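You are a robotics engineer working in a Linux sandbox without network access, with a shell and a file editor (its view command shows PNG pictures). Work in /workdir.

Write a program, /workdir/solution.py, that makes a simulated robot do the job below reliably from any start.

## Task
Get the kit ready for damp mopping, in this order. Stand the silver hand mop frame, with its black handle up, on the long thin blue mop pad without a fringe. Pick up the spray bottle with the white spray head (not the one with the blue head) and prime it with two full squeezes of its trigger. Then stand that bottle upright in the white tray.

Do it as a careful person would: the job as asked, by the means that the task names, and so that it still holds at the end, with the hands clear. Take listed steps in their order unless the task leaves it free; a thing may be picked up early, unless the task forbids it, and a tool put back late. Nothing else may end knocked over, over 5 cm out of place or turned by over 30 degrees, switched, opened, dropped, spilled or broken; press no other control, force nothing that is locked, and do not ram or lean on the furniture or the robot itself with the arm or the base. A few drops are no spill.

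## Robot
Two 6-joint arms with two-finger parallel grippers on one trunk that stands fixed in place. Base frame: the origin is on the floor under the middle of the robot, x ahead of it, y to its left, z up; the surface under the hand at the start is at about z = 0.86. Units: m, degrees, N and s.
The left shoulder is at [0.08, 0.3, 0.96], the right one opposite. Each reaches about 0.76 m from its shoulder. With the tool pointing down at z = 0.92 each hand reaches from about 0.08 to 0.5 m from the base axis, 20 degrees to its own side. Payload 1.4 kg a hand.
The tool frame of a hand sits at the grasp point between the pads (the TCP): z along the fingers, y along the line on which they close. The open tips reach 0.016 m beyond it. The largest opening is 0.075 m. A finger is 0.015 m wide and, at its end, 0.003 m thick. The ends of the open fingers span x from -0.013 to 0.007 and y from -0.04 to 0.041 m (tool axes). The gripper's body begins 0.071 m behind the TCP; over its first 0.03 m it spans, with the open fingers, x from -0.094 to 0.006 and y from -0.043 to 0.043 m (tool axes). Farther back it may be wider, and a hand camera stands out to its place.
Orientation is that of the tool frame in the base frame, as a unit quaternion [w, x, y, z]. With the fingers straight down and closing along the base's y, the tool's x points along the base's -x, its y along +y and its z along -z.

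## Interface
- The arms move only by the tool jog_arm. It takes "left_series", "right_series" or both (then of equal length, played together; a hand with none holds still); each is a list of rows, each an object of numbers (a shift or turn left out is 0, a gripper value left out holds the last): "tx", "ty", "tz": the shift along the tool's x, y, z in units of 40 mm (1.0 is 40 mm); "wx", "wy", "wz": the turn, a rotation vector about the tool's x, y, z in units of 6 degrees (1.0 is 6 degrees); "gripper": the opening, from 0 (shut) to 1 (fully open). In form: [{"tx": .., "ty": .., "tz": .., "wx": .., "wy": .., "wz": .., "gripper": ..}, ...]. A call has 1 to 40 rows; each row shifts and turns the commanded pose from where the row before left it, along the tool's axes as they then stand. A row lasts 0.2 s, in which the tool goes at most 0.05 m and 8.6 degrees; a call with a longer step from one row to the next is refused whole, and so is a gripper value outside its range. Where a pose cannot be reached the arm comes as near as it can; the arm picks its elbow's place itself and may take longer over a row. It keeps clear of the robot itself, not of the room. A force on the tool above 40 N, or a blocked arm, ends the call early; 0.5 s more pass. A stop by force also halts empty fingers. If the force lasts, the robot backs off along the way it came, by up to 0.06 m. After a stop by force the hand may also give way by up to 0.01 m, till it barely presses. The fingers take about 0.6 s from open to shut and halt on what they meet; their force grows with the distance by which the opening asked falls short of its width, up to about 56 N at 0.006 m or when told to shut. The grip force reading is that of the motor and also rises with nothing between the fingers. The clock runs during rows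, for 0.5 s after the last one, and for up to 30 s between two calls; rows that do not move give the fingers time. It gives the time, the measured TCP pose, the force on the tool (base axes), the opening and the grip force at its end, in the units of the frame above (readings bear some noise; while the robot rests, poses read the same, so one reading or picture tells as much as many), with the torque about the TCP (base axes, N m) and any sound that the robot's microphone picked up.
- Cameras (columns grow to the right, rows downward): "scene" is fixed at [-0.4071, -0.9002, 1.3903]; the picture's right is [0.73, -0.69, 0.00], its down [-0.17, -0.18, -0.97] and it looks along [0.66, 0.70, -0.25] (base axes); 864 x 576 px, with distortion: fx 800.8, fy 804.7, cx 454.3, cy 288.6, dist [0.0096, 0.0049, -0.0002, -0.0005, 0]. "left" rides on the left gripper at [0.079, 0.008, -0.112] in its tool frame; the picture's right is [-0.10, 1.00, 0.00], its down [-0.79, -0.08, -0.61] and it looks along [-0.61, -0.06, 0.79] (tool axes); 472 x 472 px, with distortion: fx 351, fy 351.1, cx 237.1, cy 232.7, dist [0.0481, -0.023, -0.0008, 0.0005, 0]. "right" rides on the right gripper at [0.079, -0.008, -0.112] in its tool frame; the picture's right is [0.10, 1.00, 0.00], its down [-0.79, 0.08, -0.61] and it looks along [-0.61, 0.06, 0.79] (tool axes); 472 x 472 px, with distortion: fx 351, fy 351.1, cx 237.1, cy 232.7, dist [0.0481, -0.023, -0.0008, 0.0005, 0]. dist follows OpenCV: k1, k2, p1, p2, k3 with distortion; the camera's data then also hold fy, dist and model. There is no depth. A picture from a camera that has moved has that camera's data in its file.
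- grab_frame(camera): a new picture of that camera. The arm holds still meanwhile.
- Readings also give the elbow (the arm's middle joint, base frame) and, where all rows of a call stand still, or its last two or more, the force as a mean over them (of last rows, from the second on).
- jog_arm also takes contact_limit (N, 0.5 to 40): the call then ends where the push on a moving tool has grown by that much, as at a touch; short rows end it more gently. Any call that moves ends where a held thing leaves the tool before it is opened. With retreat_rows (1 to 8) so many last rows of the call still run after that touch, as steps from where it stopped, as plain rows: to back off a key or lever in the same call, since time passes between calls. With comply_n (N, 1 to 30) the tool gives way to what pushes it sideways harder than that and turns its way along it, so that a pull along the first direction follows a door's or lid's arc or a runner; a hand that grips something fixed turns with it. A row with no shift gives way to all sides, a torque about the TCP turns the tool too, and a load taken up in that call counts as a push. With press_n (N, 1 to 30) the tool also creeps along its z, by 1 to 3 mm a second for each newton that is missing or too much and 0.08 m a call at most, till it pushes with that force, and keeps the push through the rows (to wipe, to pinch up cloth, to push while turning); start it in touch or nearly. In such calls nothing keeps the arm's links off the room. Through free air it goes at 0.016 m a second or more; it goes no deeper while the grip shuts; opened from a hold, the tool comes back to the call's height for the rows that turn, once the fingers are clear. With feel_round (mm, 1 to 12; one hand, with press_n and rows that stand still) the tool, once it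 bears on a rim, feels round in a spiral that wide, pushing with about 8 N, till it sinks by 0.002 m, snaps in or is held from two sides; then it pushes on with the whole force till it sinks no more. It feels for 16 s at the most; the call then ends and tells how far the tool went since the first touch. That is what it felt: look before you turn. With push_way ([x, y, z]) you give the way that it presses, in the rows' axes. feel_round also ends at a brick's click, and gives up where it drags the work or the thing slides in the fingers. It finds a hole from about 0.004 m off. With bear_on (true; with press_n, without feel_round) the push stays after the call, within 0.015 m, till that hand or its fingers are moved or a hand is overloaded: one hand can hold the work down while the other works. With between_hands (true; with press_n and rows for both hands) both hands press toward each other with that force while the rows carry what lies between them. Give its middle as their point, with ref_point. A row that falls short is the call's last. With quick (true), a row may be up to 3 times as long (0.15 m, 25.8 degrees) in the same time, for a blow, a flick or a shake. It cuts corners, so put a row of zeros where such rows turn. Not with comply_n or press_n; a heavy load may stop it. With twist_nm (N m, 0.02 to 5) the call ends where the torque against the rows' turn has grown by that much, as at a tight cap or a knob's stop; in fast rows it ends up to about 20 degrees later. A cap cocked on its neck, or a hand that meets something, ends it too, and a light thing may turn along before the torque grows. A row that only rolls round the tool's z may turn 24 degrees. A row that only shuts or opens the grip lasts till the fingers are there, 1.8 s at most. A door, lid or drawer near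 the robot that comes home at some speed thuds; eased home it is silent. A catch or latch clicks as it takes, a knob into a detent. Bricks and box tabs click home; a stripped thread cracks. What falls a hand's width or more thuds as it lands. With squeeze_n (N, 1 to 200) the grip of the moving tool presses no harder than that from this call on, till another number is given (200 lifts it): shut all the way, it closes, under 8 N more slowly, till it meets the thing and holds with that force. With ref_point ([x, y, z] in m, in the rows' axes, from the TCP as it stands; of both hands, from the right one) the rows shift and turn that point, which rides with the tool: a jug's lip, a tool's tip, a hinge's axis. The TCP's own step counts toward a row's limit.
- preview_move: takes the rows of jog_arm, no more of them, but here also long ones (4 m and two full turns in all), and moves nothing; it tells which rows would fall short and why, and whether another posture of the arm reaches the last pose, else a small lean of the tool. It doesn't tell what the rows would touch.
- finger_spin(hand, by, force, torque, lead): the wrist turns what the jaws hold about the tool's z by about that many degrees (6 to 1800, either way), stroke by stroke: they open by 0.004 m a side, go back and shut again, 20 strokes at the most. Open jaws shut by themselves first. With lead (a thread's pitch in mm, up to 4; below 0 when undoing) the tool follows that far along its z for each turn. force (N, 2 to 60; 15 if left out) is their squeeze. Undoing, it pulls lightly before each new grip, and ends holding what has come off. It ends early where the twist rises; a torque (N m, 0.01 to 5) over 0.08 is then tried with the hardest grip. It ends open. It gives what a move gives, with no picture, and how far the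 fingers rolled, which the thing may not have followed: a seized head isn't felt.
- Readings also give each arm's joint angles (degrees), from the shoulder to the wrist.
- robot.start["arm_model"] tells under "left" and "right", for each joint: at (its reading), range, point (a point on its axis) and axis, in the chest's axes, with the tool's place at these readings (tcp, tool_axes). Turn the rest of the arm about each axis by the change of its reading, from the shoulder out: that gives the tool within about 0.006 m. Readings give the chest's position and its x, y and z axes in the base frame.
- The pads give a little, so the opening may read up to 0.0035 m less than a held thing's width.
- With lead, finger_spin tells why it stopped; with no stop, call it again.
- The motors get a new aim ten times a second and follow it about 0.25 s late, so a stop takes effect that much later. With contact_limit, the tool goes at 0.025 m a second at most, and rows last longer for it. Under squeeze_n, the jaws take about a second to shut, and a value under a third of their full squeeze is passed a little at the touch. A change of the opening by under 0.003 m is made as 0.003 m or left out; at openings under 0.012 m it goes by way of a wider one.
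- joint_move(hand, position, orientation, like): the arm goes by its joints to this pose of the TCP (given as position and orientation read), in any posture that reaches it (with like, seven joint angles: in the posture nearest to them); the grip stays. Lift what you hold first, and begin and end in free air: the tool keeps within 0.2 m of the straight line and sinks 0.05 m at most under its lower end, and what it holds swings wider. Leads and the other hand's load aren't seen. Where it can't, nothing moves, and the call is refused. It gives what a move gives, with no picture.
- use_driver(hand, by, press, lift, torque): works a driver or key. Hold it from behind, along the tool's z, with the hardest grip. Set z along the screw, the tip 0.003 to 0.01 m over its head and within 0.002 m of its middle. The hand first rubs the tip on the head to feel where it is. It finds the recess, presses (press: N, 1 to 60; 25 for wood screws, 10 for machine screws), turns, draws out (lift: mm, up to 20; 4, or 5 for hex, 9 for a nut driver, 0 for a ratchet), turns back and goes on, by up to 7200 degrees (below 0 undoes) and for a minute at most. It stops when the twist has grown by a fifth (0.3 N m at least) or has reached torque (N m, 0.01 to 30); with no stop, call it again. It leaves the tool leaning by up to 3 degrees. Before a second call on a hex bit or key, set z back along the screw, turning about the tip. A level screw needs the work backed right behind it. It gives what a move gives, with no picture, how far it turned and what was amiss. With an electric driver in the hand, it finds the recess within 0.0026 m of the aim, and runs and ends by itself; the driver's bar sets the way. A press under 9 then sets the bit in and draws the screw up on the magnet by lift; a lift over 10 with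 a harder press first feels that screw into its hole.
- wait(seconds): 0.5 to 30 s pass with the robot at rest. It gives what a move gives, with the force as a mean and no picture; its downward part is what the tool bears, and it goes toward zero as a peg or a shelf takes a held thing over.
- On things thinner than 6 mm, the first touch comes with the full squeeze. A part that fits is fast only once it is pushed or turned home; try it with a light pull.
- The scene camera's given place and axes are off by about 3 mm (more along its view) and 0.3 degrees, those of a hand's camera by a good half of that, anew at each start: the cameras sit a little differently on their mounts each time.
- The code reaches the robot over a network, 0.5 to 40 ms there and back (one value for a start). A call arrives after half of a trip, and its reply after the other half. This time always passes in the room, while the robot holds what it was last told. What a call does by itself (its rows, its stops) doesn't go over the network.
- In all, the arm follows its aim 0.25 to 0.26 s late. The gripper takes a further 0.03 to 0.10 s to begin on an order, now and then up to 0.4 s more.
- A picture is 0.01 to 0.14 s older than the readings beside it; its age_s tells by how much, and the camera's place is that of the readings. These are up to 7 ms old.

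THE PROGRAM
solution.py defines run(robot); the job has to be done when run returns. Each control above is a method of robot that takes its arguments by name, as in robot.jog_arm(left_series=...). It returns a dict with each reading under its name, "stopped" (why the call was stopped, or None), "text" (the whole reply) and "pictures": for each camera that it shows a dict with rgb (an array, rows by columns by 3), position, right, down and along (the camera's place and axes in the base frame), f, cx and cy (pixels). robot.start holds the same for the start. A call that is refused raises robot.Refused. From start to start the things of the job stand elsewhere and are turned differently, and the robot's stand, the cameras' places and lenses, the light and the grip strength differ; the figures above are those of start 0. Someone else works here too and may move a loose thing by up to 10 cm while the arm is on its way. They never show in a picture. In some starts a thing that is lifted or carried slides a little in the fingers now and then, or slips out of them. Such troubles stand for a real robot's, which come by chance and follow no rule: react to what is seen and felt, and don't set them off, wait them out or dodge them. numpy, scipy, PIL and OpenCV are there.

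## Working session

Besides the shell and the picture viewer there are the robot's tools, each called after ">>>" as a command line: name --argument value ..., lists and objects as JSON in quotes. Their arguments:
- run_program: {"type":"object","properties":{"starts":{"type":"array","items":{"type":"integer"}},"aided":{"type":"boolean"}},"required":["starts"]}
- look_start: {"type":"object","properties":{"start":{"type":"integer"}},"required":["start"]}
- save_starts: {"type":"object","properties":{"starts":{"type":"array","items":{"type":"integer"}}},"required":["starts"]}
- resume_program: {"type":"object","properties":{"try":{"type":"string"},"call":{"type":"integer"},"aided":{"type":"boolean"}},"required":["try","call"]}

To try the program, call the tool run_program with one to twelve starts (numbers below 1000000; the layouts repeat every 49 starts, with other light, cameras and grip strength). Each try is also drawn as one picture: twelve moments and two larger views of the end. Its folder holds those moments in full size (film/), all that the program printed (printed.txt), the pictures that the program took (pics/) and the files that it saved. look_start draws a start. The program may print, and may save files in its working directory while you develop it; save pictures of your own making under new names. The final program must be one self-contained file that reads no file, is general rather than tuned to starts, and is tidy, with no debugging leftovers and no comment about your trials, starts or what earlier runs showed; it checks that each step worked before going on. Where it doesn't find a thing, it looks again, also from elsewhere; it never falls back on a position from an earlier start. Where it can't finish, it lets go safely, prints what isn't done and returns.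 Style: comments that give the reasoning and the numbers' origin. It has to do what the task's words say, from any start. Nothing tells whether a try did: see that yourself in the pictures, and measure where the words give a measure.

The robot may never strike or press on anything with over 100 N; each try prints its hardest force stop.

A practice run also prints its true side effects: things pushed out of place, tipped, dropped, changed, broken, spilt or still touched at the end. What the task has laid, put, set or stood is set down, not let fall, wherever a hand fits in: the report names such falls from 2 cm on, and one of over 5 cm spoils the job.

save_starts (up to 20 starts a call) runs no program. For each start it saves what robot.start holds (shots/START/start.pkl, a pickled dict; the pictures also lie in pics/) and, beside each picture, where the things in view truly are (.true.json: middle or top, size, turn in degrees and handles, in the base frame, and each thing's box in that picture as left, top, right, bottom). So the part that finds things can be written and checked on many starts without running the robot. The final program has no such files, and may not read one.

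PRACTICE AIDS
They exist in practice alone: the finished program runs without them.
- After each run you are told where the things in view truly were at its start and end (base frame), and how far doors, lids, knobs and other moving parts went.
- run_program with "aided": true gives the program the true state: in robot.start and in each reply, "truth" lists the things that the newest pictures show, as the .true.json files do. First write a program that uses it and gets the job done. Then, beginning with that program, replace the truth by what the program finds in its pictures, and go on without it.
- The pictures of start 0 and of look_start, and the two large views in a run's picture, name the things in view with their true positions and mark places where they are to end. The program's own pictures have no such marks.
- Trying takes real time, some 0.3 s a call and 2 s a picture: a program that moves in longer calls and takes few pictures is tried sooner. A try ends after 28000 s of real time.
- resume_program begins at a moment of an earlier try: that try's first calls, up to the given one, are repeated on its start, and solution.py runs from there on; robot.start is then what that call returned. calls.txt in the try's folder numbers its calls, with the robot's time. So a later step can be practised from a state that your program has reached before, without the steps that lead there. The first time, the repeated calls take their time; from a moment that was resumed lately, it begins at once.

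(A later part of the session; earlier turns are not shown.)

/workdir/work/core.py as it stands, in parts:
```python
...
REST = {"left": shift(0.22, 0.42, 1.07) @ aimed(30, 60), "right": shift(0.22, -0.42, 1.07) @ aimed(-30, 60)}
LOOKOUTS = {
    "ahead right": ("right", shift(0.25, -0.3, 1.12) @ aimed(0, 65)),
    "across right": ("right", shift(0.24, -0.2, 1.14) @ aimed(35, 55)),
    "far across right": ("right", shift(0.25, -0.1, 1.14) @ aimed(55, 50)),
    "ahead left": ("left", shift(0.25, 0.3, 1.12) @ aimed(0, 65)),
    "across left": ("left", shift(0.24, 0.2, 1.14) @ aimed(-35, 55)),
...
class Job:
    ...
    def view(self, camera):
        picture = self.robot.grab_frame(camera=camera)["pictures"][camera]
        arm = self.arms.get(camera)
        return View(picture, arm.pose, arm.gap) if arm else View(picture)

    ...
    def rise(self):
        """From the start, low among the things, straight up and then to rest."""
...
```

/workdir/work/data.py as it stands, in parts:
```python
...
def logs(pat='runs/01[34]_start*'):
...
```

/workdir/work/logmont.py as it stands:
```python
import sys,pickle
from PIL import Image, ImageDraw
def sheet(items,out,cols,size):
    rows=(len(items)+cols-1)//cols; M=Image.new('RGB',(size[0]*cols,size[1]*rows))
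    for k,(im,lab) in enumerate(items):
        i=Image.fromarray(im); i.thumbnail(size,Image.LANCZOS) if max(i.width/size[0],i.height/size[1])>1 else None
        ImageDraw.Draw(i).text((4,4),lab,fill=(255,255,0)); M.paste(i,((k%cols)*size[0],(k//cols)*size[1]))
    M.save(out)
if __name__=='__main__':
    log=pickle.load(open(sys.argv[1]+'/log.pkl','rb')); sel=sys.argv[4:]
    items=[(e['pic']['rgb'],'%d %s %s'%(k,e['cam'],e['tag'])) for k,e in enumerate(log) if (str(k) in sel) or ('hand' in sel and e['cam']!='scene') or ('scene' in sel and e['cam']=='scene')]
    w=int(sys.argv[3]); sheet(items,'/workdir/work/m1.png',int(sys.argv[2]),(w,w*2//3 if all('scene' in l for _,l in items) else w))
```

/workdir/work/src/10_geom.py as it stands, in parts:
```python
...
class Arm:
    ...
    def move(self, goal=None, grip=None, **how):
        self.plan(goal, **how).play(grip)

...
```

```bash
cd /workdir; cat work/src/50_job*
```

```text
# ---------------------------------------------------------------------------
# The job. Each round looks first and then does what is still missing.
# ---------------------------------------------------------------------------

SHAPES = {"frame": FRAME, "pad": PAD, "bottle": BOTTLE, "tray": TRAY}
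GRIPPED_AT = {"frame": HANDLE, "pad": 0, "bottle": COLLAR, "tray": 0}
FOUND, CLEAR = 0.36, 0.44  # a thing in sight matches by 0.4 to 0.7, an outline on other things by 0.2 to 0.35
ROUNDS = 12

# At rest the arms are out of the scene camera's way. The lookouts show the counter to a hand's camera.
REST = {"left": shift(0.22, 0.42, 1.07) @ aimed(30, 60), "right": shift(0.22, -0.42, 1.07) @ aimed(-30, 60)}
LOOKOUTS = {
    "ahead right": ("right", shift(0.25, -0.3, 1.12) @ aimed(0, 65)),
    "across right": ("right", shift(0.24, -0.2, 1.14) @ aimed(35, 55)),
    "far across right": ("right", shift(0.25, -0.1, 1.14) @ aimed(55, 50)),
    "ahead left": ("left", shift(0.25, 0.3, 1.12) @ aimed(0, 65)),
    "across left": ("left", shift(0.24, 0.2, 1.14) @ aimed(-35, 55)),
}
BEST_SEEN_FROM = {
    "frame": ("ahead right", "across right", "across left"),
    "pad": ("ahead right", "across right", "across left"),
    "bottle": ("across right", "across left", "ahead left", "ahead right"),
    "tray": ("ahead left", "far across right", "across right", "across left"),
}

Hold = collections.namedtuple("Hold", "name grip home")  # home is the tool's pose where the thing stood


class Job:
    def __init__(self, robot):
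        self.robot = robot
        self.arms = {side: Arm(robot, side) for side in ("left", "right")}
        self.things = {}  # where each thing was last seen
        self.held = {}  # the Hold of each hand that has something
        self.lifted = set()  # things that were taken and not yet set down by hand
        self.nearest = None  # from this x on the counter is known to be there
        # How far the frame's ends may be off the pad's. The pad is 0.03 wider on each side; to be
        # sure of an end, the limit grows toward that with each setting down.
        self.allowed = 0.012
        self.squeezes = 0
        self.misses = dict.fromkeys(SHAPES, 0)  # how often a hand did not find a thing where it was seen

    # Looking

    def view(self, camera):
        picture = self.robot.grab_frame(camera=camera)["pictures"][camera]
        arm = self.arms.get(camera)
        return View(picture, arm.pose, arm.gap) if arm else View(picture)

    def views(self, name):
        """Pictures that may show a thing: the scene camera's, and a free hand's from the lookouts.

        After two misses a hand looks first, in case the scene camera has misled.
        """
        lookouts = [LOOKOUTS[key] for key in BEST_SEEN_FROM[name] if LOOKOUTS[key][0] not in self.held]
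        lookouts.insert(self.misses[name] % 3 == 2, None)
        for lookout in lookouts + [None]:
            if lookout is None:
                yield self.view("scene")
            else:
                side, pose = lookout
                self.arms[side].move(pose, 1.0, swing=True)
                view = self.view(side)
                self.arms[side].move(REST[side], swing=True)
                yield view

    def spot(self, view, name):
        """The thing's pose: near where it was, or else anywhere within the arms' reach. None if it does not show."""
        areas = [(self.things[name], 0.12, 40)] if name in self.things else []
        found, least = None, FOUND
        for middle, stray, swivel in areas + [(standing(0.55, 0, 90), (0.25, 0.65), 90)]:
            if name == "bottle":  # it is round: first its place, then its heading
                pose, _ = Search(view, BOTTLE, middle).best(stray, 10)
                middle, stray, swivel = upright(pose, COLLAR), 0.025, 180
            pose, match = Search(view, SHAPES[name], middle).best(stray, swivel)
            if match > least and (name != "bottle" or has_white_head(view, pose)):
                found, least = pose, match + 0.04  # a place farther off has to be clearly better
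                if match > CLEAR:
                    break
        return found

    def note(self, name, pose):
        pose = upright(pose, GRIPPED_AT[name])
        if name != "bottle" and heading_of(pose) < 0:  # these look the same from both ends
            pose = pose @ turn("z", 180)
        self.things[name] = pose
        return pose

    def find(self, name):
        for view in self.views(name):
            pose = self.spot(view, name)
            if pose is not None:
                return self.note(name, pose)
        raise Trouble(f"the {name} is not to be seen")

    def follow(self, arm, name, guess, afresh=False):
        """The thing's pose as the hand's camera has it, with the hand's own error in it.

        The hand's pose is read some degrees off, so only this tells where the fingers must go.
        From one look to the next that error changes little.
        """
        view = self.view(arm.side)
        for side, hold in self.held.items():
            if side != arm.side:
                view.cover(gripper(self.arms[side].gap), guess @ hold.grip, 4)
        pose, match = guess, 0
        for doubt, stray, swivel in ((0.5, 0.005, 4), (1.3, 0.05, 20), (2.5, 0.05, 20))[afresh:]:
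            if match < CLEAR:
                other, better = Search(view, SHAPES[name], guess, doubt).best(stray, swivel)
                if better > match + 0.06 * (match > FOUND):  # a wider search fits a little better by chance
                    pose, match = other, better
        if match < FOUND:
            self.misses[name] += 1
            raise Trouble(f"the {name} is not where it was")
        return pose

    # Taking and setting down

    def sight(self, arm, name, thing, grip, opening):
        """Swing to a good hand's length short of the grip, and look from there."""
        arm.move(drawn_in(arm.side, thing @ short_of(grip, 0.09)), opening, swing=True)
        return self.follow(arm, name, thing, afresh=True)

    def steer(self, arm, name, thing, grip, within, standoff=0.0):
        """Bring the tool by eye to the standoff before the grip; gives the thing's pose as last seen."""
        grip = short_of(grip, standoff)
        first = thing @ grip
        for _ in range(5):
            arm.move(thing @ grip, step=0.02)
            arm.settle(within / 2)
            thing = self.follow(arm, name, thing)
            if apart(first, thing @ grip)[0] > 0.01 + within + standoff / 4:  # from afar it is seen less exactly
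                raise Trouble(f"the {name} has moved, or the hand pushes it")
            miss = between(thing @ grip, arm.pose)[:3, 3]
            if np.linalg.norm(miss * (1, 1, 0.5)) < within:  # the depth matters less
                return thing
        raise Trouble(f"the {arm.side} hand does not get into line with the {name}")

    def close_in(self, arm, name, thing, grip, within):
        for standoff, allowed in ((0.085, 0.015), (0.04, within + 0.001), (0, within)):
            thing = self.steer(arm, name, thing, grip, allowed, standoff)
        return thing

    def take(self, arm, name, thing, grip, width):
        """Grip a thing in sight. Gives the lean that the hand's error lends to it as it stands."""
        thing = self.close_in(arm, name, thing, grip, 0.004)
        arm.fingers(0.0)
        if not width - 0.005 < arm.gap < width + 0.003:  # the pads give by up to 0.0035
            raise Trouble(f"the fingers have not got the {name} right")
        self.held[arm.side] = Hold(name, grip, arm.goal)
        self.lifted.add(name)
        return between(upright(thing, GRIPPED_AT[name]), thing)

    def grip_now(self, arm, name, grip):
        """How the thing sits in the fingers, where it may have slid."""
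        seen, match = Search(self.view(arm.side), SHAPES[name], arm.pose @ np.linalg.inv(grip), 0.8).best(0.01, 5)
        return between(seen, arm.pose) if match > FOUND else grip

    def carry(self, arm, tool):
        """Take a held thing to the tool's pose. It rises to that height first, or as early on the way as the arm can."""
        rise = tool[2, 3] - arm.goal[2, 3]
        arm.plan(shift(z=np.clip(rise, 0, 0.04)) @ arm.goal, load=WEIGHT[self.held[arm.side].name], step=0.02)
        way = unscrew(between(arm.goal, tool))
        for part in np.linspace(0, 1, 11):
            corner = arm.goal @ screw(part * way)
            corner[2, 3] = tool[2, 3]
            if leeway(arm.side, corner) > 2:
                arm.plan(corner, step=0.02)
                break
        arm.plan(tool, step=0.02).play()

    def put_down(self, arm, tool):
        """Lower a held thing and ease off the arm's lift, so that it sinks until the thing is borne."""
        arm.plan(shift(z=-0.002) @ tool, step=0.012).plan(load=0, step=0.02).play()
        if arm.pose[2, 3] > tool[2, 3] + 0.025:
            raise Trouble("something is in the way below")
        arm.move(arm.pose, trim=np.zeros(3))  # no strain is left to flick the thing when the fingers open
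        arm.fingers(0.85)
        name, grip, _ = self.held.pop(arm.side)
        self.lifted.discard(name)
        self.note(name, arm.pose @ np.linalg.inv(grip))
        arm.move(arm.goal @ back(0.08), step=0.015)

    def rest(self, arm):
        arm.plan(drawn_in(arm.side, arm.goal)).plan(REST[arm.side], swing=True).play()

    def rise(self):
        """From the start, low among the things, straight up and then to rest."""
        for side, arm in self.arms.items():
            x, y, z = arm.pose[:3, 3]
            if z < COUNTER + 0.1:
                outward = math.degrees(math.atan2(y - BASE[side][1], x - BASE[side][0]))
                arm.plan(shift(z=0.03) @ arm.pose).plan(shift(x, y, COUNTER + 0.16) @ aimed(outward, 65))
            arm.move(REST[side], swing=True)

    def withdraw(self, arm):
        """Open the hand and back out the way it points, as far as the arm can."""
        arm.fingers(1.0)
        if arm.goal[0, 3] > 0.3:
            for distance in (0.08, 0.05, 0.02):
                if leeway(arm.side, arm.goal @ back(distance)) > 0:
                    arm.move(arm.goal @ back(distance), step=0.015)
                    break
            if leeway(arm.side, drawn_in(arm.side, arm.goal)) > 0:
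                arm.plan(drawn_in(arm.side, arm.goal))
        arm.move(REST[arm.side], swing=True)

    def still_holds(self, arm):
        arm.reply = self.robot.wait(seconds=0.5)
        if arm.gap < 0.012:  # all that is gripped is wider
            self.held.pop(arm.side, None)
        return arm.side in self.held

    def put_back(self, arm, carry):
        """Set a held thing down where it stood, or failing that straight below."""
        name, _, home = self.held[arm.side]
        if carry and apart(arm.pose, home)[0] > 0.02:
            high = shift(z=max(0.04, arm.pose[2, 3] - home[2, 3])) @ home
            self.carry(arm, high if leeway(arm.side, high) > 0 else shift(z=0.04) @ home)
        self.put_down(arm, shift(z=home[2, 3] - arm.goal[2, 3]) @ arm.goal)

    def clear_hands(self):
        """Let go of what is still held, and bring both hands to rest, the empty one first."""
        for arm in sorted(self.arms.values(), key=lambda arm: arm.side in self.held):
            for attempt in range(4):
                try:
                    if self.still_holds(arm):
                        self.put_back(arm, carry=attempt < 2)
                    self.withdraw(arm)
                    break
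                except (Trouble, self.robot.Refused) as trouble:
                    print(f"While clearing the {arm.side} hand: {trouble}")

    # The frame

    def frame_and_pad(self):
        """The pad's pose as seen from the frame. Both come from one picture, so that its error drops out."""
        for view in self.views("frame"):
            frame = self.spot(view, "frame")
            if frame is None:
                continue
            frame = frame @ turn("z", 180 * (heading_of(frame) < 0))
            view.cover(FRAME, frame, 3)
            pad, match = Search(view, PAD, frame @ shift(z=-PAD_TOP), 0.2).best(0.05, 15)
            if match < FOUND or np.linalg.norm((pad - frame)[:2, 3]) > 0.06:
                pad = self.spot(view, "pad")
            if pad is not None:
                self.note("frame", frame)
                self.note("pad", pad)
                return between(upright(frame, 0), upright(pad, 0))
        return between(self.find("frame"), self.find("pad"))

    def seat_frame(self):
        """True if the frame stands on the pad; if not, it is put there."""
        offset = self.frame_and_pad()
        ends = place(np.linalg.inv(offset), [(end * HALF_SIZE["frame"][0], 0, 0) for end in (-1, 1)])
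        if max(abs(ends[:, 0].mean()), *np.abs(ends[:, 1])) < self.allowed and "frame" not in self.lifted:
            self.allowed = 0.04  # from now on only a real shift is a reason to take it again
            return True
        arm, frame, pad = self.arms["right"], self.things["frame"], self.things["pad"]
        if self.nearest is None:
            self.nearest = frame[0, 3]
        bottle = self.find("bottle")
        grip = plan_handle(frame, pad)
        frame = self.sight(arm, "frame", frame, grip, 1.0)
        lean = self.take(arm, "frame", frame, grip, 0.022)
        frame = upright(arm.goal @ np.linalg.inv(lean @ grip), HANDLE)
        if np.linalg.norm(offset[:2, 3]) < 0.06:  # a short way is better known than the pad's place
            goal = frame @ offset
            goal = goal @ turn("z", 180 * (heading_of(goal) < 0))
        else:
            goal = shift(z=PAD_TOP) @ pad
        self.carry_frame(arm, lean @ grip, frame, goal, bottle)
        view = self.view("scene")
        view.cover(FRAME, Search(view, FRAME, shift(z=0.035) @ goal, 3).best(0.02, 5)[0], 4)
        view.cover(gripper(arm.gap), arm.pose, 8)
        moved, match = Search(view, PAD, pad).best(0.12, 30)
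        if match > FOUND and apart(moved, pad)[0] > 0.035:
            goal, frame = shift(z=PAD_TOP) @ self.note("pad", moved), goal
            self.carry_frame(arm, lean @ grip, frame, goal, bottle)
        tool = goal @ lean @ self.grip_now(arm, "frame", grip)
        arm.move(shift(z=0.025) @ tool, step=0.015)
        arm.settle(0.004)
        self.put_down(arm, tool)
        self.allowed = min(self.allowed + 0.004, 0.028)
        self.rest(arm)
        return False

    def carry_frame(self, arm, grip, start, goal, bottle):
        """Carry the frame low to over its goal, far enough to the right for its end to pass the bottle."""
        x, y, high = goal[:3, 3] + (0, 0, 0.03)
        if min(start[0, 3], x) - 0.1 < bottle[0, 3] < max(start[0, 3], x) + 0.1:
            y = min(y, bottle[1, 3] - HALF_SIZE["frame"][0] - BOTTLE_RADIUS - 0.045)
        arm.plan(standing(*start[:2, 3], heading_of(start), high) @ grip, load=WEIGHT["frame"], step=0.02)
        for spot in ((start[0, 3], y), (x, y), goal[:2, 3]):
            arm.plan(standing(*spot, heading_of(goal), high) @ grip, step=0.02)
        arm.play()

    # The bottle

    def turn_bottle(self, bottle):
        """Turn the bottle by its collar so that the left hand can get behind its head."""
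        nearest = np.clip(self.nearest or bottle[0, 3], 0.44, max(0.44, bottle[0, 3]))
        side, grip, _ = plan_turn(bottle, self.things, nearest, ("right", "left"))
        arm = self.arms[side]
        seen = self.sight(arm, "bottle", bottle, grip, 0.8)
        _, grip, stand = plan_turn(self.note("bottle", seen), self.things, nearest, (side,))
        lean = self.take(arm, "bottle", seen, grip, 0.0335)
        tool = stand @ lean @ grip
        # One call for all of it: level and loaded, the wrist sags too far to pause on the way.
        arm.plan(shift(z=0.03) @ arm.goal, load=WEIGHT["bottle"], step=0.025).plan(shift(z=0.025) @ tool, step=0.025)
        self.put_down(arm, tool)
        seen = self.follow(arm, "bottle", stand @ lean, afresh=True)
        self.rest(arm)
        return self.note("bottle", seen)

    def pick_up_bottle(self, bottle):
        """Get the bottle's head into the left hand; gives the grip, with the hand's error in it."""
        arm = self.arms["left"]
        for _ in range(4):
            room, grip = plan_hold(bottle)
            if room > 5:
                seen = self.sight(arm, "bottle", bottle, grip, 0.8)
                bottle = self.note("bottle", seen)
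                room, grip = plan_hold(bottle)
                if room > 3:
                    return self.take(arm, "bottle", seen, grip, 0.024) @ grip
                arm.move(REST["left"], swing=True)
            bottle = self.turn_bottle(bottle)
        raise Trouble("the left hand cannot get behind the bottle")

    def prime(self, grip):
        left, right = self.arms["left"], self.arms["right"]
        tool = plan_priming(self.things["bottle"], self.things, grip) @ grip
        self.carry(left, tool)
        for _ in range(4):
            try:
                bottle = self.sight(right, "bottle", left.pose @ np.linalg.inv(grip), PINCH, 1.0)
                bottle = self.close_in(right, "bottle", bottle, PINCH, 0.003)
                self.squeeze(right)
                if self.squeezes < 2:
                    self.steer(right, "bottle", bottle, PINCH, 0.003)
                    self.squeeze(right)
            except Trouble as trouble:
                print(f"Priming: {trouble}")
            self.withdraw(right)
            if not self.still_holds(left):
                raise Trouble("the bottle has left the fingers")
            if self.squeezes >= 2:
                return
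        raise Trouble("the trigger does not go home")

    def squeeze(self, arm):
        """One stroke. The collar's finger stays put as the trigger gives, so the hand follows by half the stroke."""
        pinch = arm.goal
        arm.plan(pinch @ shift(y=0.007)).fingers(0.0)
        full = "click" in arm.reply["text"] or 0.046 < arm.gap < 0.0495
        self.squeezes += full
        arm.plan(pinch).fingers(1.0)
        if not full:
            raise Trouble("that was no full squeeze")

    def stand_in_tray(self, grip):
        arm = self.arms["left"]
        tray = self.find("tray")
        for _ in range(3):
            tool = plan_stand(tray, grip) @ grip
            self.carry(arm, shift(z=OVER_RIM) @ tool)
            before, tray = tray, self.find("tray")
            if np.linalg.norm((tray - before)[:2, 3]) < 0.03:
                self.put_down(arm, tool)
                self.rest(arm)
                return
        raise Trouble("the tray does not stay in one place")

    def serve_bottle(self):
        """True if the bottle stands primed in the tray; if not, what is missing is done."""
        tray, bottle = self.find("tray"), self.find("bottle")
        # Only an upright bottle is found, and its middle is 0.04 inside or outside the tray's rim.
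        inside = (np.abs(between(tray, bottle)[:2, 3]) < HALF_SIZE["tray"]).all()
        if inside and self.squeezes >= 2 and "bottle" not in self.lifted:
            return True
        grip = self.pick_up_bottle(bottle)
        if self.squeezes < 2:
            self.prime(grip)
        self.stand_in_tray(grip)
        return False

    def achieve(self, step):
        """Repeat a step until it finds its work done."""
        for _ in range(ROUNDS):
            try:
                if step():
                    return True
            except (Trouble, self.robot.Refused) as trouble:
                print(f"Looking again, since {trouble}")
                self.clear_hands()
        return False


def run(robot):
    job = Job(robot)
    job.achieve(lambda: job.rise() or True)
    if not job.achieve(job.seat_frame):
        print("Not done: the frame is not on the pad, and the bottle is neither primed nor in the tray.")
    elif not job.achieve(job.serve_bottle):
        print(f"Not done: the bottle does not stand in the tray; it has had {job.squeezes} of 2 squeezes.")
    elif not job.achieve(job.seat_frame):
        print("Not done: the frame is no longer on the pad.")
    else:
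        print("Done: the frame stands on the pad, and the primed bottle in the tray.")
```

```bash
cd /workdir; ls; ls work; cat work/devrun.py work/ed.py work/build.py work/rep.py work/show.py work/viz.py work/data.py
```

```text
pics
runs
shots
solution.py
start0
work
__pycache__
arm.py
build.py
cam.py
core.py
data.py
dev.py
devrun.py
ed.py
fit_bottle.png
fit_frame.png
fit_pad.png
fit_tray.png
fitshape.py
kin.py
logmont.py
m1.png
m2.png
mont.py
moved.py
probe1.py
rep.py
show.py
src
t1.py
t2.py
t3.py
t4.py
t5.py
t6.py
t7.py
t8.py
viz.py
import sys; sys.path.insert(0,'/workdir/work')
import core, pickle, time, numpy as np, traceback
from probe1 import true_pose, NAMES
np.set_printoptions(precision=3,suppress=True,linewidth=200)
def run(robot,entry=None):
    f=open('dev.txt','w'); P=lambda *a: print(*a,file=f,flush=True)
    T={}; last={}; log=[]; st=dict(n=0,t=0,calls=0)
    SH={id(v):k for k,v in core.SHAPES.items()}
    def truth(x):
        st['n']+=1
        for t in x.get('truth') or []: T[t['name']]=dict(t,n=st['n'])
        for n in NAMES:
            if NAMES[n] in T:
                Q=true_pose(T,n)
                if n not in last or core.apart(Q,last[n])[0]>.004 or core.apart(Q,last[n])[1]>3:
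                    P('      TRUE',n,Q[:3,3],'hd %.0f lean %.0f'%(core.heading_of(Q),core.lean_of(Q))); last[n]=Q
    truth(robot.start)
    class R:
        Refused=robot.Refused; start=robot.start
        def __getattr__(s,k):
            def call(**kw):
                st['calls']+=1; x=getattr(robot,k)(**kw); st['t']=x.get('t',st['t'])
                ex=[l for l in x.get('text','').split('\n') if 'heard' in l or 'reach' in l]
                if x.get('stopped') or ex: P('    !',st['calls'],x.get('stopped'),[l[:130] for l in ex])
                if k=='grab_frame':
                    truth(x); j=st['job']
                    log.append(dict(cam=kw['camera'],tag=sys._getframe(2).f_code.co_name,pic=x['pictures'][kw['camera']],T=dict(T),L=j.arms['left'].pose,R=j.arms['right'].pose,gap=(j.arms['left'].gap,j.arms['right'].gap),fits=[]))
                return x
            return call
    ob=core.Search.best
    def best(s,stray,sw):
        Q,m=ob(s,stray,sw); n=SH[id(s.shape)]; e=log[-1]; e['fits'].append((n,Q,m,s.guess,stray,sw))
        h=core.GRIPPED_AT[n]; d=1000*(core.place(Q,(0,0,h))-core.place(s.guess,(0,0,h)))
        P('    see',len(log)-1,e['cam'][0],n,'%.2f'%m,Q[:3,3] if np.ndim(stray) else d.round(1),'hd %.0f lean %.0f'%(core.heading_of(Q),core.lean_of(Q))); return Q,m
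    core.Search.best=best
    def wrap(name):
        o=getattr(core.Job,name)
        def w(s,*a,**k):
            st['job']=s; arm=a[0] if a and isinstance(a[0],core.Arm) else None
            if not arm: P(name,'call',st['calls'],'t',st['t'])
            try: r=o(s,*a,**k)
            except Exception as e: P('  X',name,repr(e)); raise
            if arm: P('  ',name,arm.side[0],st['calls'],'miss',(1000*(arm.pose-arm.goal)[:3,3]).round(1),'%.1f'%core.apart(arm.pose,arm.goal)[1],'trim',(1000*arm.trim).round(0),'lead %.0f'%(1000*core.apart(arm.pose,arm.command)[0]),'gap',arm.gap)
            return r
        setattr(core.Job,name,w)
    for n in 'rise seat_frame serve_bottle turn_bottle pick_up_bottle prime stand_in_tray clear_hands steer take put_down rest squeeze carry_frame withdraw'.split(): wrap(n)
    of=core.Arm.fingers
    def fingers(s,o):
        of(s,o)
        if o==0: P('    shut',s.side[0],s.gap,s.reply[s.side+'_grip_force'])
    core.Arm.fingers=fingers
    t=time.process_time()
    try: (entry or core.run)(R())
    except Exception: P(traceback.format_exc()); print('EXC')
    finally:
        P('end calls',st['calls'],'t',st['t'],'cpu %.0f'%(time.process_time()-t),'pics',len(log)); pickle.dump(log,open('log.pkl','wb'))
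class Ed:
    def __init__(s,n): import glob; s.p=glob.glob('/workdir/work/src/%s*'%n)[0]; s.s=open(s.p).read()
    def rep(s,a,b):
        assert s.s.count(a)==1,(s.s.count(a),a); s.s=s.s.replace(a,b); return s
    def span(s,a,b,new):
        i=s.s.index(a); j=s.s.index(b,i); s.s=s.s[:i]+new+s.s[j:]; return s
    def save(s):
        open(s.p,'w').write(s.s); import build; build.build('/workdir/work/core.py')
import glob
def build(out):
    open(out,'w').write(''.join(open(f).read() for f in sorted(glob.glob('/workdir/work/src/*.py'))).rstrip('\n')+'\n')
if __name__=='__main__':
    import sys
    build('/workdir/work/core.py')
    if len(sys.argv)>1: build(sys.argv[1])
import sys,glob,re,pickle
sys.path.insert(0,'/workdir/work')
import numpy as np
for r in sorted(glob.glob('/workdir/runs/%s_start*'%sys.argv[1])):
    L=open(r+'/dev.txt').read().split('\n')
    sc={}; best={}
    for l in L:
        m=re.match(r'\s+see (\d+) (\w) (\w+) ([\d.]+)',l)
        if m: k=(m[1],m[2]+m[3][0]); best[k]=max(best.get(k,0),float(m[4]))
    for (i,k),v in best.items(): sc.setdefault(k,[]).append(v)
    ev=[l.strip()[:80] for l in L if (l.strip().startswith('!') and 'click' not in l) or l.strip().startswith('X') and l.split()[1] in('seat_frame','serve_bottle','steer','squeeze') and 'left the tool' not in l]
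    print(r.split('start')[-1],' '.join(L[-2].split()[1:3]),'clicks',sum('click' in l for l in L),'takes',sum('shut' in l for l in L)-2,' '.join('%s %.2f'%(k,min(v)) for k,v in sc.items() if min(v)<.43))
    for e in ev: print('     ',e)
import sys,pickle; sys.path.insert(0,'/workdir/work')
import core,numpy as np
from viz import *
run=sys.argv[1]; log=pickle.load(open('/workdir/runs/'+run+'/log.pkl','rb'))
items=[]
for k in map(int,sys.argv[2:]):
    e=log[k]; v=view_of(e)
    if e['fits']:
        n,Q,m=e['fits'][-1][:3]; im=overlay(v,core.SHAPES[n],Q,zoom=1,crop=False); lab='%d %s %s %.2f'%(k,e['cam'],n,m)
    else: im=e['pic']['rgb']; lab='%d'%k
    items.append((im,lab))
sheet(items,'/workdir/work/m1.png',min(3,len(items)),(560,472))
import sys; sys.path.insert(0,'/workdir/work')
import core, numpy as np, cv2
from logmont import sheet
def overlay(view,shape,pose,zoom=2,crop=True,dense=1,edges=None,pad=25,img=None):
    rgb=view.picture['rgb'].copy() if img is None else img
    rgb[view.sight<9]=rgb[view.sight<9]//2+np.array([0,0,40],np.uint8)
    if edges: 
        for t in edges: rgb[view.distances(t).min(0)==0]=(0,255,255)
    im=cv2.resize(rgb,None,fx=zoom,fy=zoom,interpolation=cv2.INTER_CUBIC)
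    if pose is None: return im
    for p in shape: p.samples*=dense
    o=core.Outline(view,shape,pose)
    for p in shape: p.samples//=dense
    uv=view.pixels(core.place(pose,o.points)); g,s=o.gaps(pose[None])
    for (u,v),gg,ss in zip(uv,g[0],s[0]):
        if ss: cv2.circle(im,(int((u+.5)*zoom*16-8),int((v+.5)*zoom*16-8)),16 if zoom>1.4 else 12,(0,255,0) if gg<1.6 else (255,0,0),-1,cv2.LINE_AA,4)
    if crop and s[0].any():
        q=uv[s[0]>0]; a=np.maximum((q.min(0)-pad)*zoom,0).astype(int); b=((q.max(0)+pad)*zoom).astype(int); im=im[a[1]:b[1],a[0]:b[0]]
    return np.ascontiguousarray(im)
def view_of(e):
    if e['cam']=='scene': return core.View(e['pic'])
    return core.View(e['pic'],e['R' if e['cam']=='right' else 'L'],e['gap'][e['cam']=='right'])
def arm_of(side,pose):
    from core import joints_of,BASE,turn,shift,place,SHOULDER,UPPER_ARM
    from scipy.spatial.transform import Rotation
    j=joints_of(side,pose); s=np.radians(j[1]); q=Rotation.from_matrix(pose[:3,:3]).as_quat()
    class R: start={side+'_position':pose[:3,3],side+'_orientation':q[[3,0,1,2]],side+'_elbow':place(shift(*BASE[side])@turn('z',j[0]),(SHOULDER+UPPER_ARM*np.sin(s),0,UPPER_ARM*np.cos(s)))}
    return core.Arm(R,side)
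def full_view(e,name):
    from fitshape import tp
    v=view_of(e)
    for side,k in(('left','L'),('right','R')):
        if side!=e['cam']: v.obstruct(arm_of(side,e[k]).skeleton(),.05)
    if name!='bottle' and not e.get('early'):
        v.obstruct(core.place(tp(e,'bottle'),[(0,0,.03),(0,0,.2)]),.055)
    return v
import pickle,glob
def logs(pat='runs/01[34]_start*'):
    for r in sorted(glob.glob('/workdir/'+pat)):
        try: log=pickle.load(open(r+'/log.pkl','rb'))
        except Exception: continue
        name=r.split('start')[-1]; stage='frame'
        for k,e in enumerate(log):
            if e['tag'].startswith('bottle_'):
                stage='head' if e['cam']=='left' else ('pinch' if stage in('head','pinch') else 'collar')
                e['tag']=stage+e['tag'][6:]
            e['id']='%s/%d'%(name,k); yield e
def shots():
    import json
    for k in range(51):
        try: s=pickle.load(open('/workdir/shots/%d/start.pkl'%k,'rb'))
        except Exception: continue
        T={}
        for f in glob.glob('/workdir/shots/%d/pics/*.true.json'%k):
            j=json.load(open(f))
            for t in (j if isinstance(j,list) else j.get('things',j.get('truth'))): T[t['name']]=t
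        yield dict(id='s%d'%k,cam='scene',tag='start',pic=s['pictures']['scene'],T=T)
```

```bash
cd /workdir/work; cat fitshape.py | head -30; cat probe1.py | head -30; python3 - <<'E'
import sys; sys.path.insert(0,'.')
from data import logs
import collections
c=collections.Counter()
for e in logs('runs/02[0-3]_start*'):
    c[(e['cam'],e['tag'],tuple(sorted(set(f[0] for f in e['fits']))))]+=1
for k,v in sorted(c.items()): print(k,v)
E
```

```text
import sys; sys.path.insert(0,'/workdir/work')
from core import *
import data, viz, time, pickle
from probe1 import true_pose
from logmont import sheet
np.set_printoptions(precision=4,suppress=True,linewidth=170)
def posesof(G,pivot,st,sr):
    A=shift(*pivot); B=np.linalg.inv(A)@G
    return lambda u: A@screws(u*np.array([st]*3+[np.radians(sr)]*3))@B
def bottle(p):
    return [
    Part(lathe((p['r0'], 0), (p['r1'], 0.006), (p['r1'], p['h1']), (p['r2'], 0.15), (p['r3'], 0.2), (p['r4'], p['c0'])), 110),
    Part(lathe((p['rc'], p['c0']), (p['rc'], p['c1'])), 36),
    Part(lathe((p['rs'], p['c1']), (p['rs'], p['b1']+.001)), 14),
    Part(prism(p['w'], (p['x0'], p['b0']), (p['x1'], p['t0']), (p['x2'], p['t1']), (p['x4'], p['t3']), (p['x3'], p['t2']), (p['x3'], p['b1'])), 60),
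    Part(place(shift(z=p['nz']) @ turn("y", 90), lathe((p['nr'], p['x3']), (p['nr'], p['nx']))), 10),
    Part(prism(p['tw'], (p['ta']-p['tt'], 0.254), (p['ta']+p['tt'], 0.254), (p['tb']+p['tt'], p['tz']), (p['tb']-p['tt'], p['tz']-.001)), 12),
    Part(prism(p['tw'], (p['tb']+p['tt'], p['tz']+.001), (p['tb']-p['tt'], p['tz']), (p['tc']-p['tu'], p['tv']-.001), (p['tc']+p['tu'], p['tv']+.001)), 16)]
PB=dict(r0=.039,r1=.0425,h1=.128,r2=.037,r3=.017,r4=.0135,rc=.0165,c0=.212,c1=.231,rs=.009,w=.0115,x0=-.034,b0=.25,x1=-.031,t0=.269,x2=-.01,t1=.277,x4=.01,t3=.276,x3=.045,t2=.271,b1=.252,nz=.263,nr=.008,nx=.057,tw=.0065,ta=.032,tt=.0035,tb=.0355,tz=.23,tc=.0445,tu=.0028,tv=.207)
def frame(p):
    return [
    Part(prism(p['w'], (-p['l0'], 0), (-p['l0'], p['h']), (p['l0'], p['h']), (p['l0'], 0)), 40),
    Part(tube(p['r'], (-p['a'], p['z']), (p['a'], p['z'])), 50, "dark"),
] + [part for end in (-1, 1) for part in (
    Part(prism(p['w1'], *((end * x, z) for x in (p['l0'], p['l1']) for z in (p['h0'], p['h1']))), 30, "yellow"),
    Part(tube(p['r'], (end * p['a'], p['z']), (end * p['b'], p['z1'])), 12, "dark"),
    Part(place(shift(end * p['b']), lathe((p['r1'], p['h']), (p['r1'], p['z1']))), 24, "dark"))]
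PF=dict(w=.042,l0=.208,h=.01,r=.011,a=.053,z=.074,w1=.044,l1=.22,h0=0.,h1=.012,b=.07,z1=.058,r1=.011)
def pad(p): return [Part(rounded(p['l']-p['e'],p['w'],p['r'],p['h0'],p['h1'])+rounded(p['l'],p['w2'],.01,p['h0'],p['h1']),160,'blue')]
PP=dict(l=.22,w=.071,r=.025,e=.01,w2=.025,h0=.001,h1=.009)
import sys; sys.path.insert(0,'/workdir/work')
from core import *
import pickle
np.set_printoptions(precision=3,suppress=True,linewidth=170)
NAMES={'frame':'hand mop frame','pad':'damp mop pad','bottle':'disinfectant spray bottle','tray':'soaking tray'}
def true_pose(T,name):
    t=T[NAMES[name]]; c=np.array(t['centre'])
    if name=='pad':
        k=np.array(t['own_corners']); e=[k[1]-k[0],k[2]-k[1]]; d=max(e,key=np.linalg.norm)
        return standing(*k.mean(0)[:2],np.degrees(np.arctan2(d[1],d[0]))%180)
    if name=='bottle':
        if 'trigger' not in T or T['trigger'].get('n',0)<t.get('n',0): return standing(c[0],c[1],t['yaw']+180,c[2]-.115)
        if T['trigger'].get('n',0)>t.get('n',0):
            tr=T['trigger']; v=np.array(tr['axis']); return shift(*tr['pivot'])@turn('z',np.degrees(np.arctan2(v[1],v[0]))-90)@shift(-.03,0,-.257)
        tr=T['trigger']; v=np.array(tr['axis']); v/=np.linalg.norm(v); w=np.array(tr['pivot'])-c; w-=v*(w@v); w/=np.linalg.norm(w)
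        a=np.arctan2(.030,.142); z=np.cos(a)*w-np.sin(a)*np.cross(v,w); u=np.cross(v,z)
        P=np.eye(4); P[:3,:3]=np.c_[u,v,z]; P[:3,3]=c-.115*z; return P
    return standing(c[0],c[1],t['yaw']%180,c[2]-(.0425 if name=='frame' else .035))
def collar(d): return shift(z=.2215)@aimed(-d,0)@back(.005)
def head(p): return shift(z=.264)@aimed(0,p)
def clear_of(pose,half,xy):
    p=np.abs(place(np.linalg.inv(pose),[*xy,COUNTER])[:2])-half
    return np.linalg.norm(np.maximum(p,0))
def hold_leeway(B,p): return leeway('left',B@head(p),B@head(p)@back(.08),shift(z=.03)@B@head(p))
def plan_turn(B,tray,pad,xmin):
    spots=[(x,y) for x in np.arange(xmin,.57,.02) for y in np.arange(-.15,.2,.02)
           if min(clear_of(tray,(.18,.115),(x,y)),clear_of(pad,(.225,.07),(x,y)))>.043+.025]
    best=None
    picks={d:leeway('right',B@collar(d),B@collar(d)@back(.09)) for d in range(-30,61,5)}
    for (x,y),a in itertools.product(spots,range(-20,61,5)):
('left', 'follow', ('bottle',)) 201
('left', 'views', ('tray',)) 4
('right', 'follow', ('bottle',)) 438
('right', 'follow', ('frame',)) 242
('right', 'grip_now', ('frame',)) 52
('right', 'views', ('bottle',)) 4
('right', 'views', ('frame', 'pad')) 10
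('right', 'views', ('tray',)) 5
('scene', 'seat_frame', ('frame', 'pad')) 52
('scene', 'views', ('bottle',)) 145
('scene', 'views', ('frame',)) 10
('scene', 'views', ('frame', 'pad')) 130
('scene', 'views', ('tray',)) 174
```

```bash
cd /workdir/work; grep -n "def tp" -A12 fitshape.py; python3 - <<'E'
import sys; sys.path.insert(0,'.')
from data import logs
import collections
for r in range(4,20):
    c=collections.Counter()
    for e in logs('runs/%03d_start*'%r):
        c[(e['cam'],e['tag'])]+=1
    print(r,dict(c))
E
```

```text
36:def tp(e,name):
37-    G=true_pose(e['T'],name)
38-    return G@turn('z',90) if name=='tray' else G
39-if __name__=='__main__':
40-    name=sys.argv[1]
41-    mk,P,tags,piv={'bottle':(bottle,PB,['parked','turn_done','collar_far','collar_40','head_far','head_40','pinch_far','pinch_90','pinch_40','turned','head_up'],(0,0,.22)),
42-      'frame':(frame,PF,['survey','frame_far','frame_40','frame_0','frame_done'],(0,0,.07)),
43-      'pad':(pad,PP,['parked','survey','frame_far'],(0,0,0)),'tray':(tray,PT,['parked','tray_survey','primed','frame_done'],(0,0,.05))}[name]
44-    E=[e for e in data.logs() if e['tag'] in tags and (name!='tray' or e['cam']=='scene') and (name!='pad' or e['tag']=='parked')]
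45-    mk0=mk
46-    def mk(P):
47-        S=mk0(P)
48-        for q in S: q.samples*=3Traceback (most recent call last):
  File "<stdin>", line 6, in <module>
  File "/workdir/work/data.py", line 8, in logs
    if e['tag'].startswith('bottle_'):
       ~^^^^^^^
KeyError: 'tag'
```

```bash
cd /workdir; cat solution.py; cat > solution.py <<'E'
import sys; sys.path.insert(0,'/workdir/work')
import devrun, core
def entry(robot):
    job=core.Job(robot); job.rise()
    def views():
        job.view('scene')
        for side in('left','right'):
            for key,(s,pose) in core.LOOKOUTS.items():
                if s==side:
                    job.arms[side].move(pose,1.0,swing=True); job.view(side)
            job.arms[side].move(core.REST[side],swing=True)
    views()
def run(robot): devrun.run(robot,entry)
E
```

```text
import sys; sys.path.insert(0,'/workdir/work')
import devrun
def run(robot): devrun.run(robot)
```

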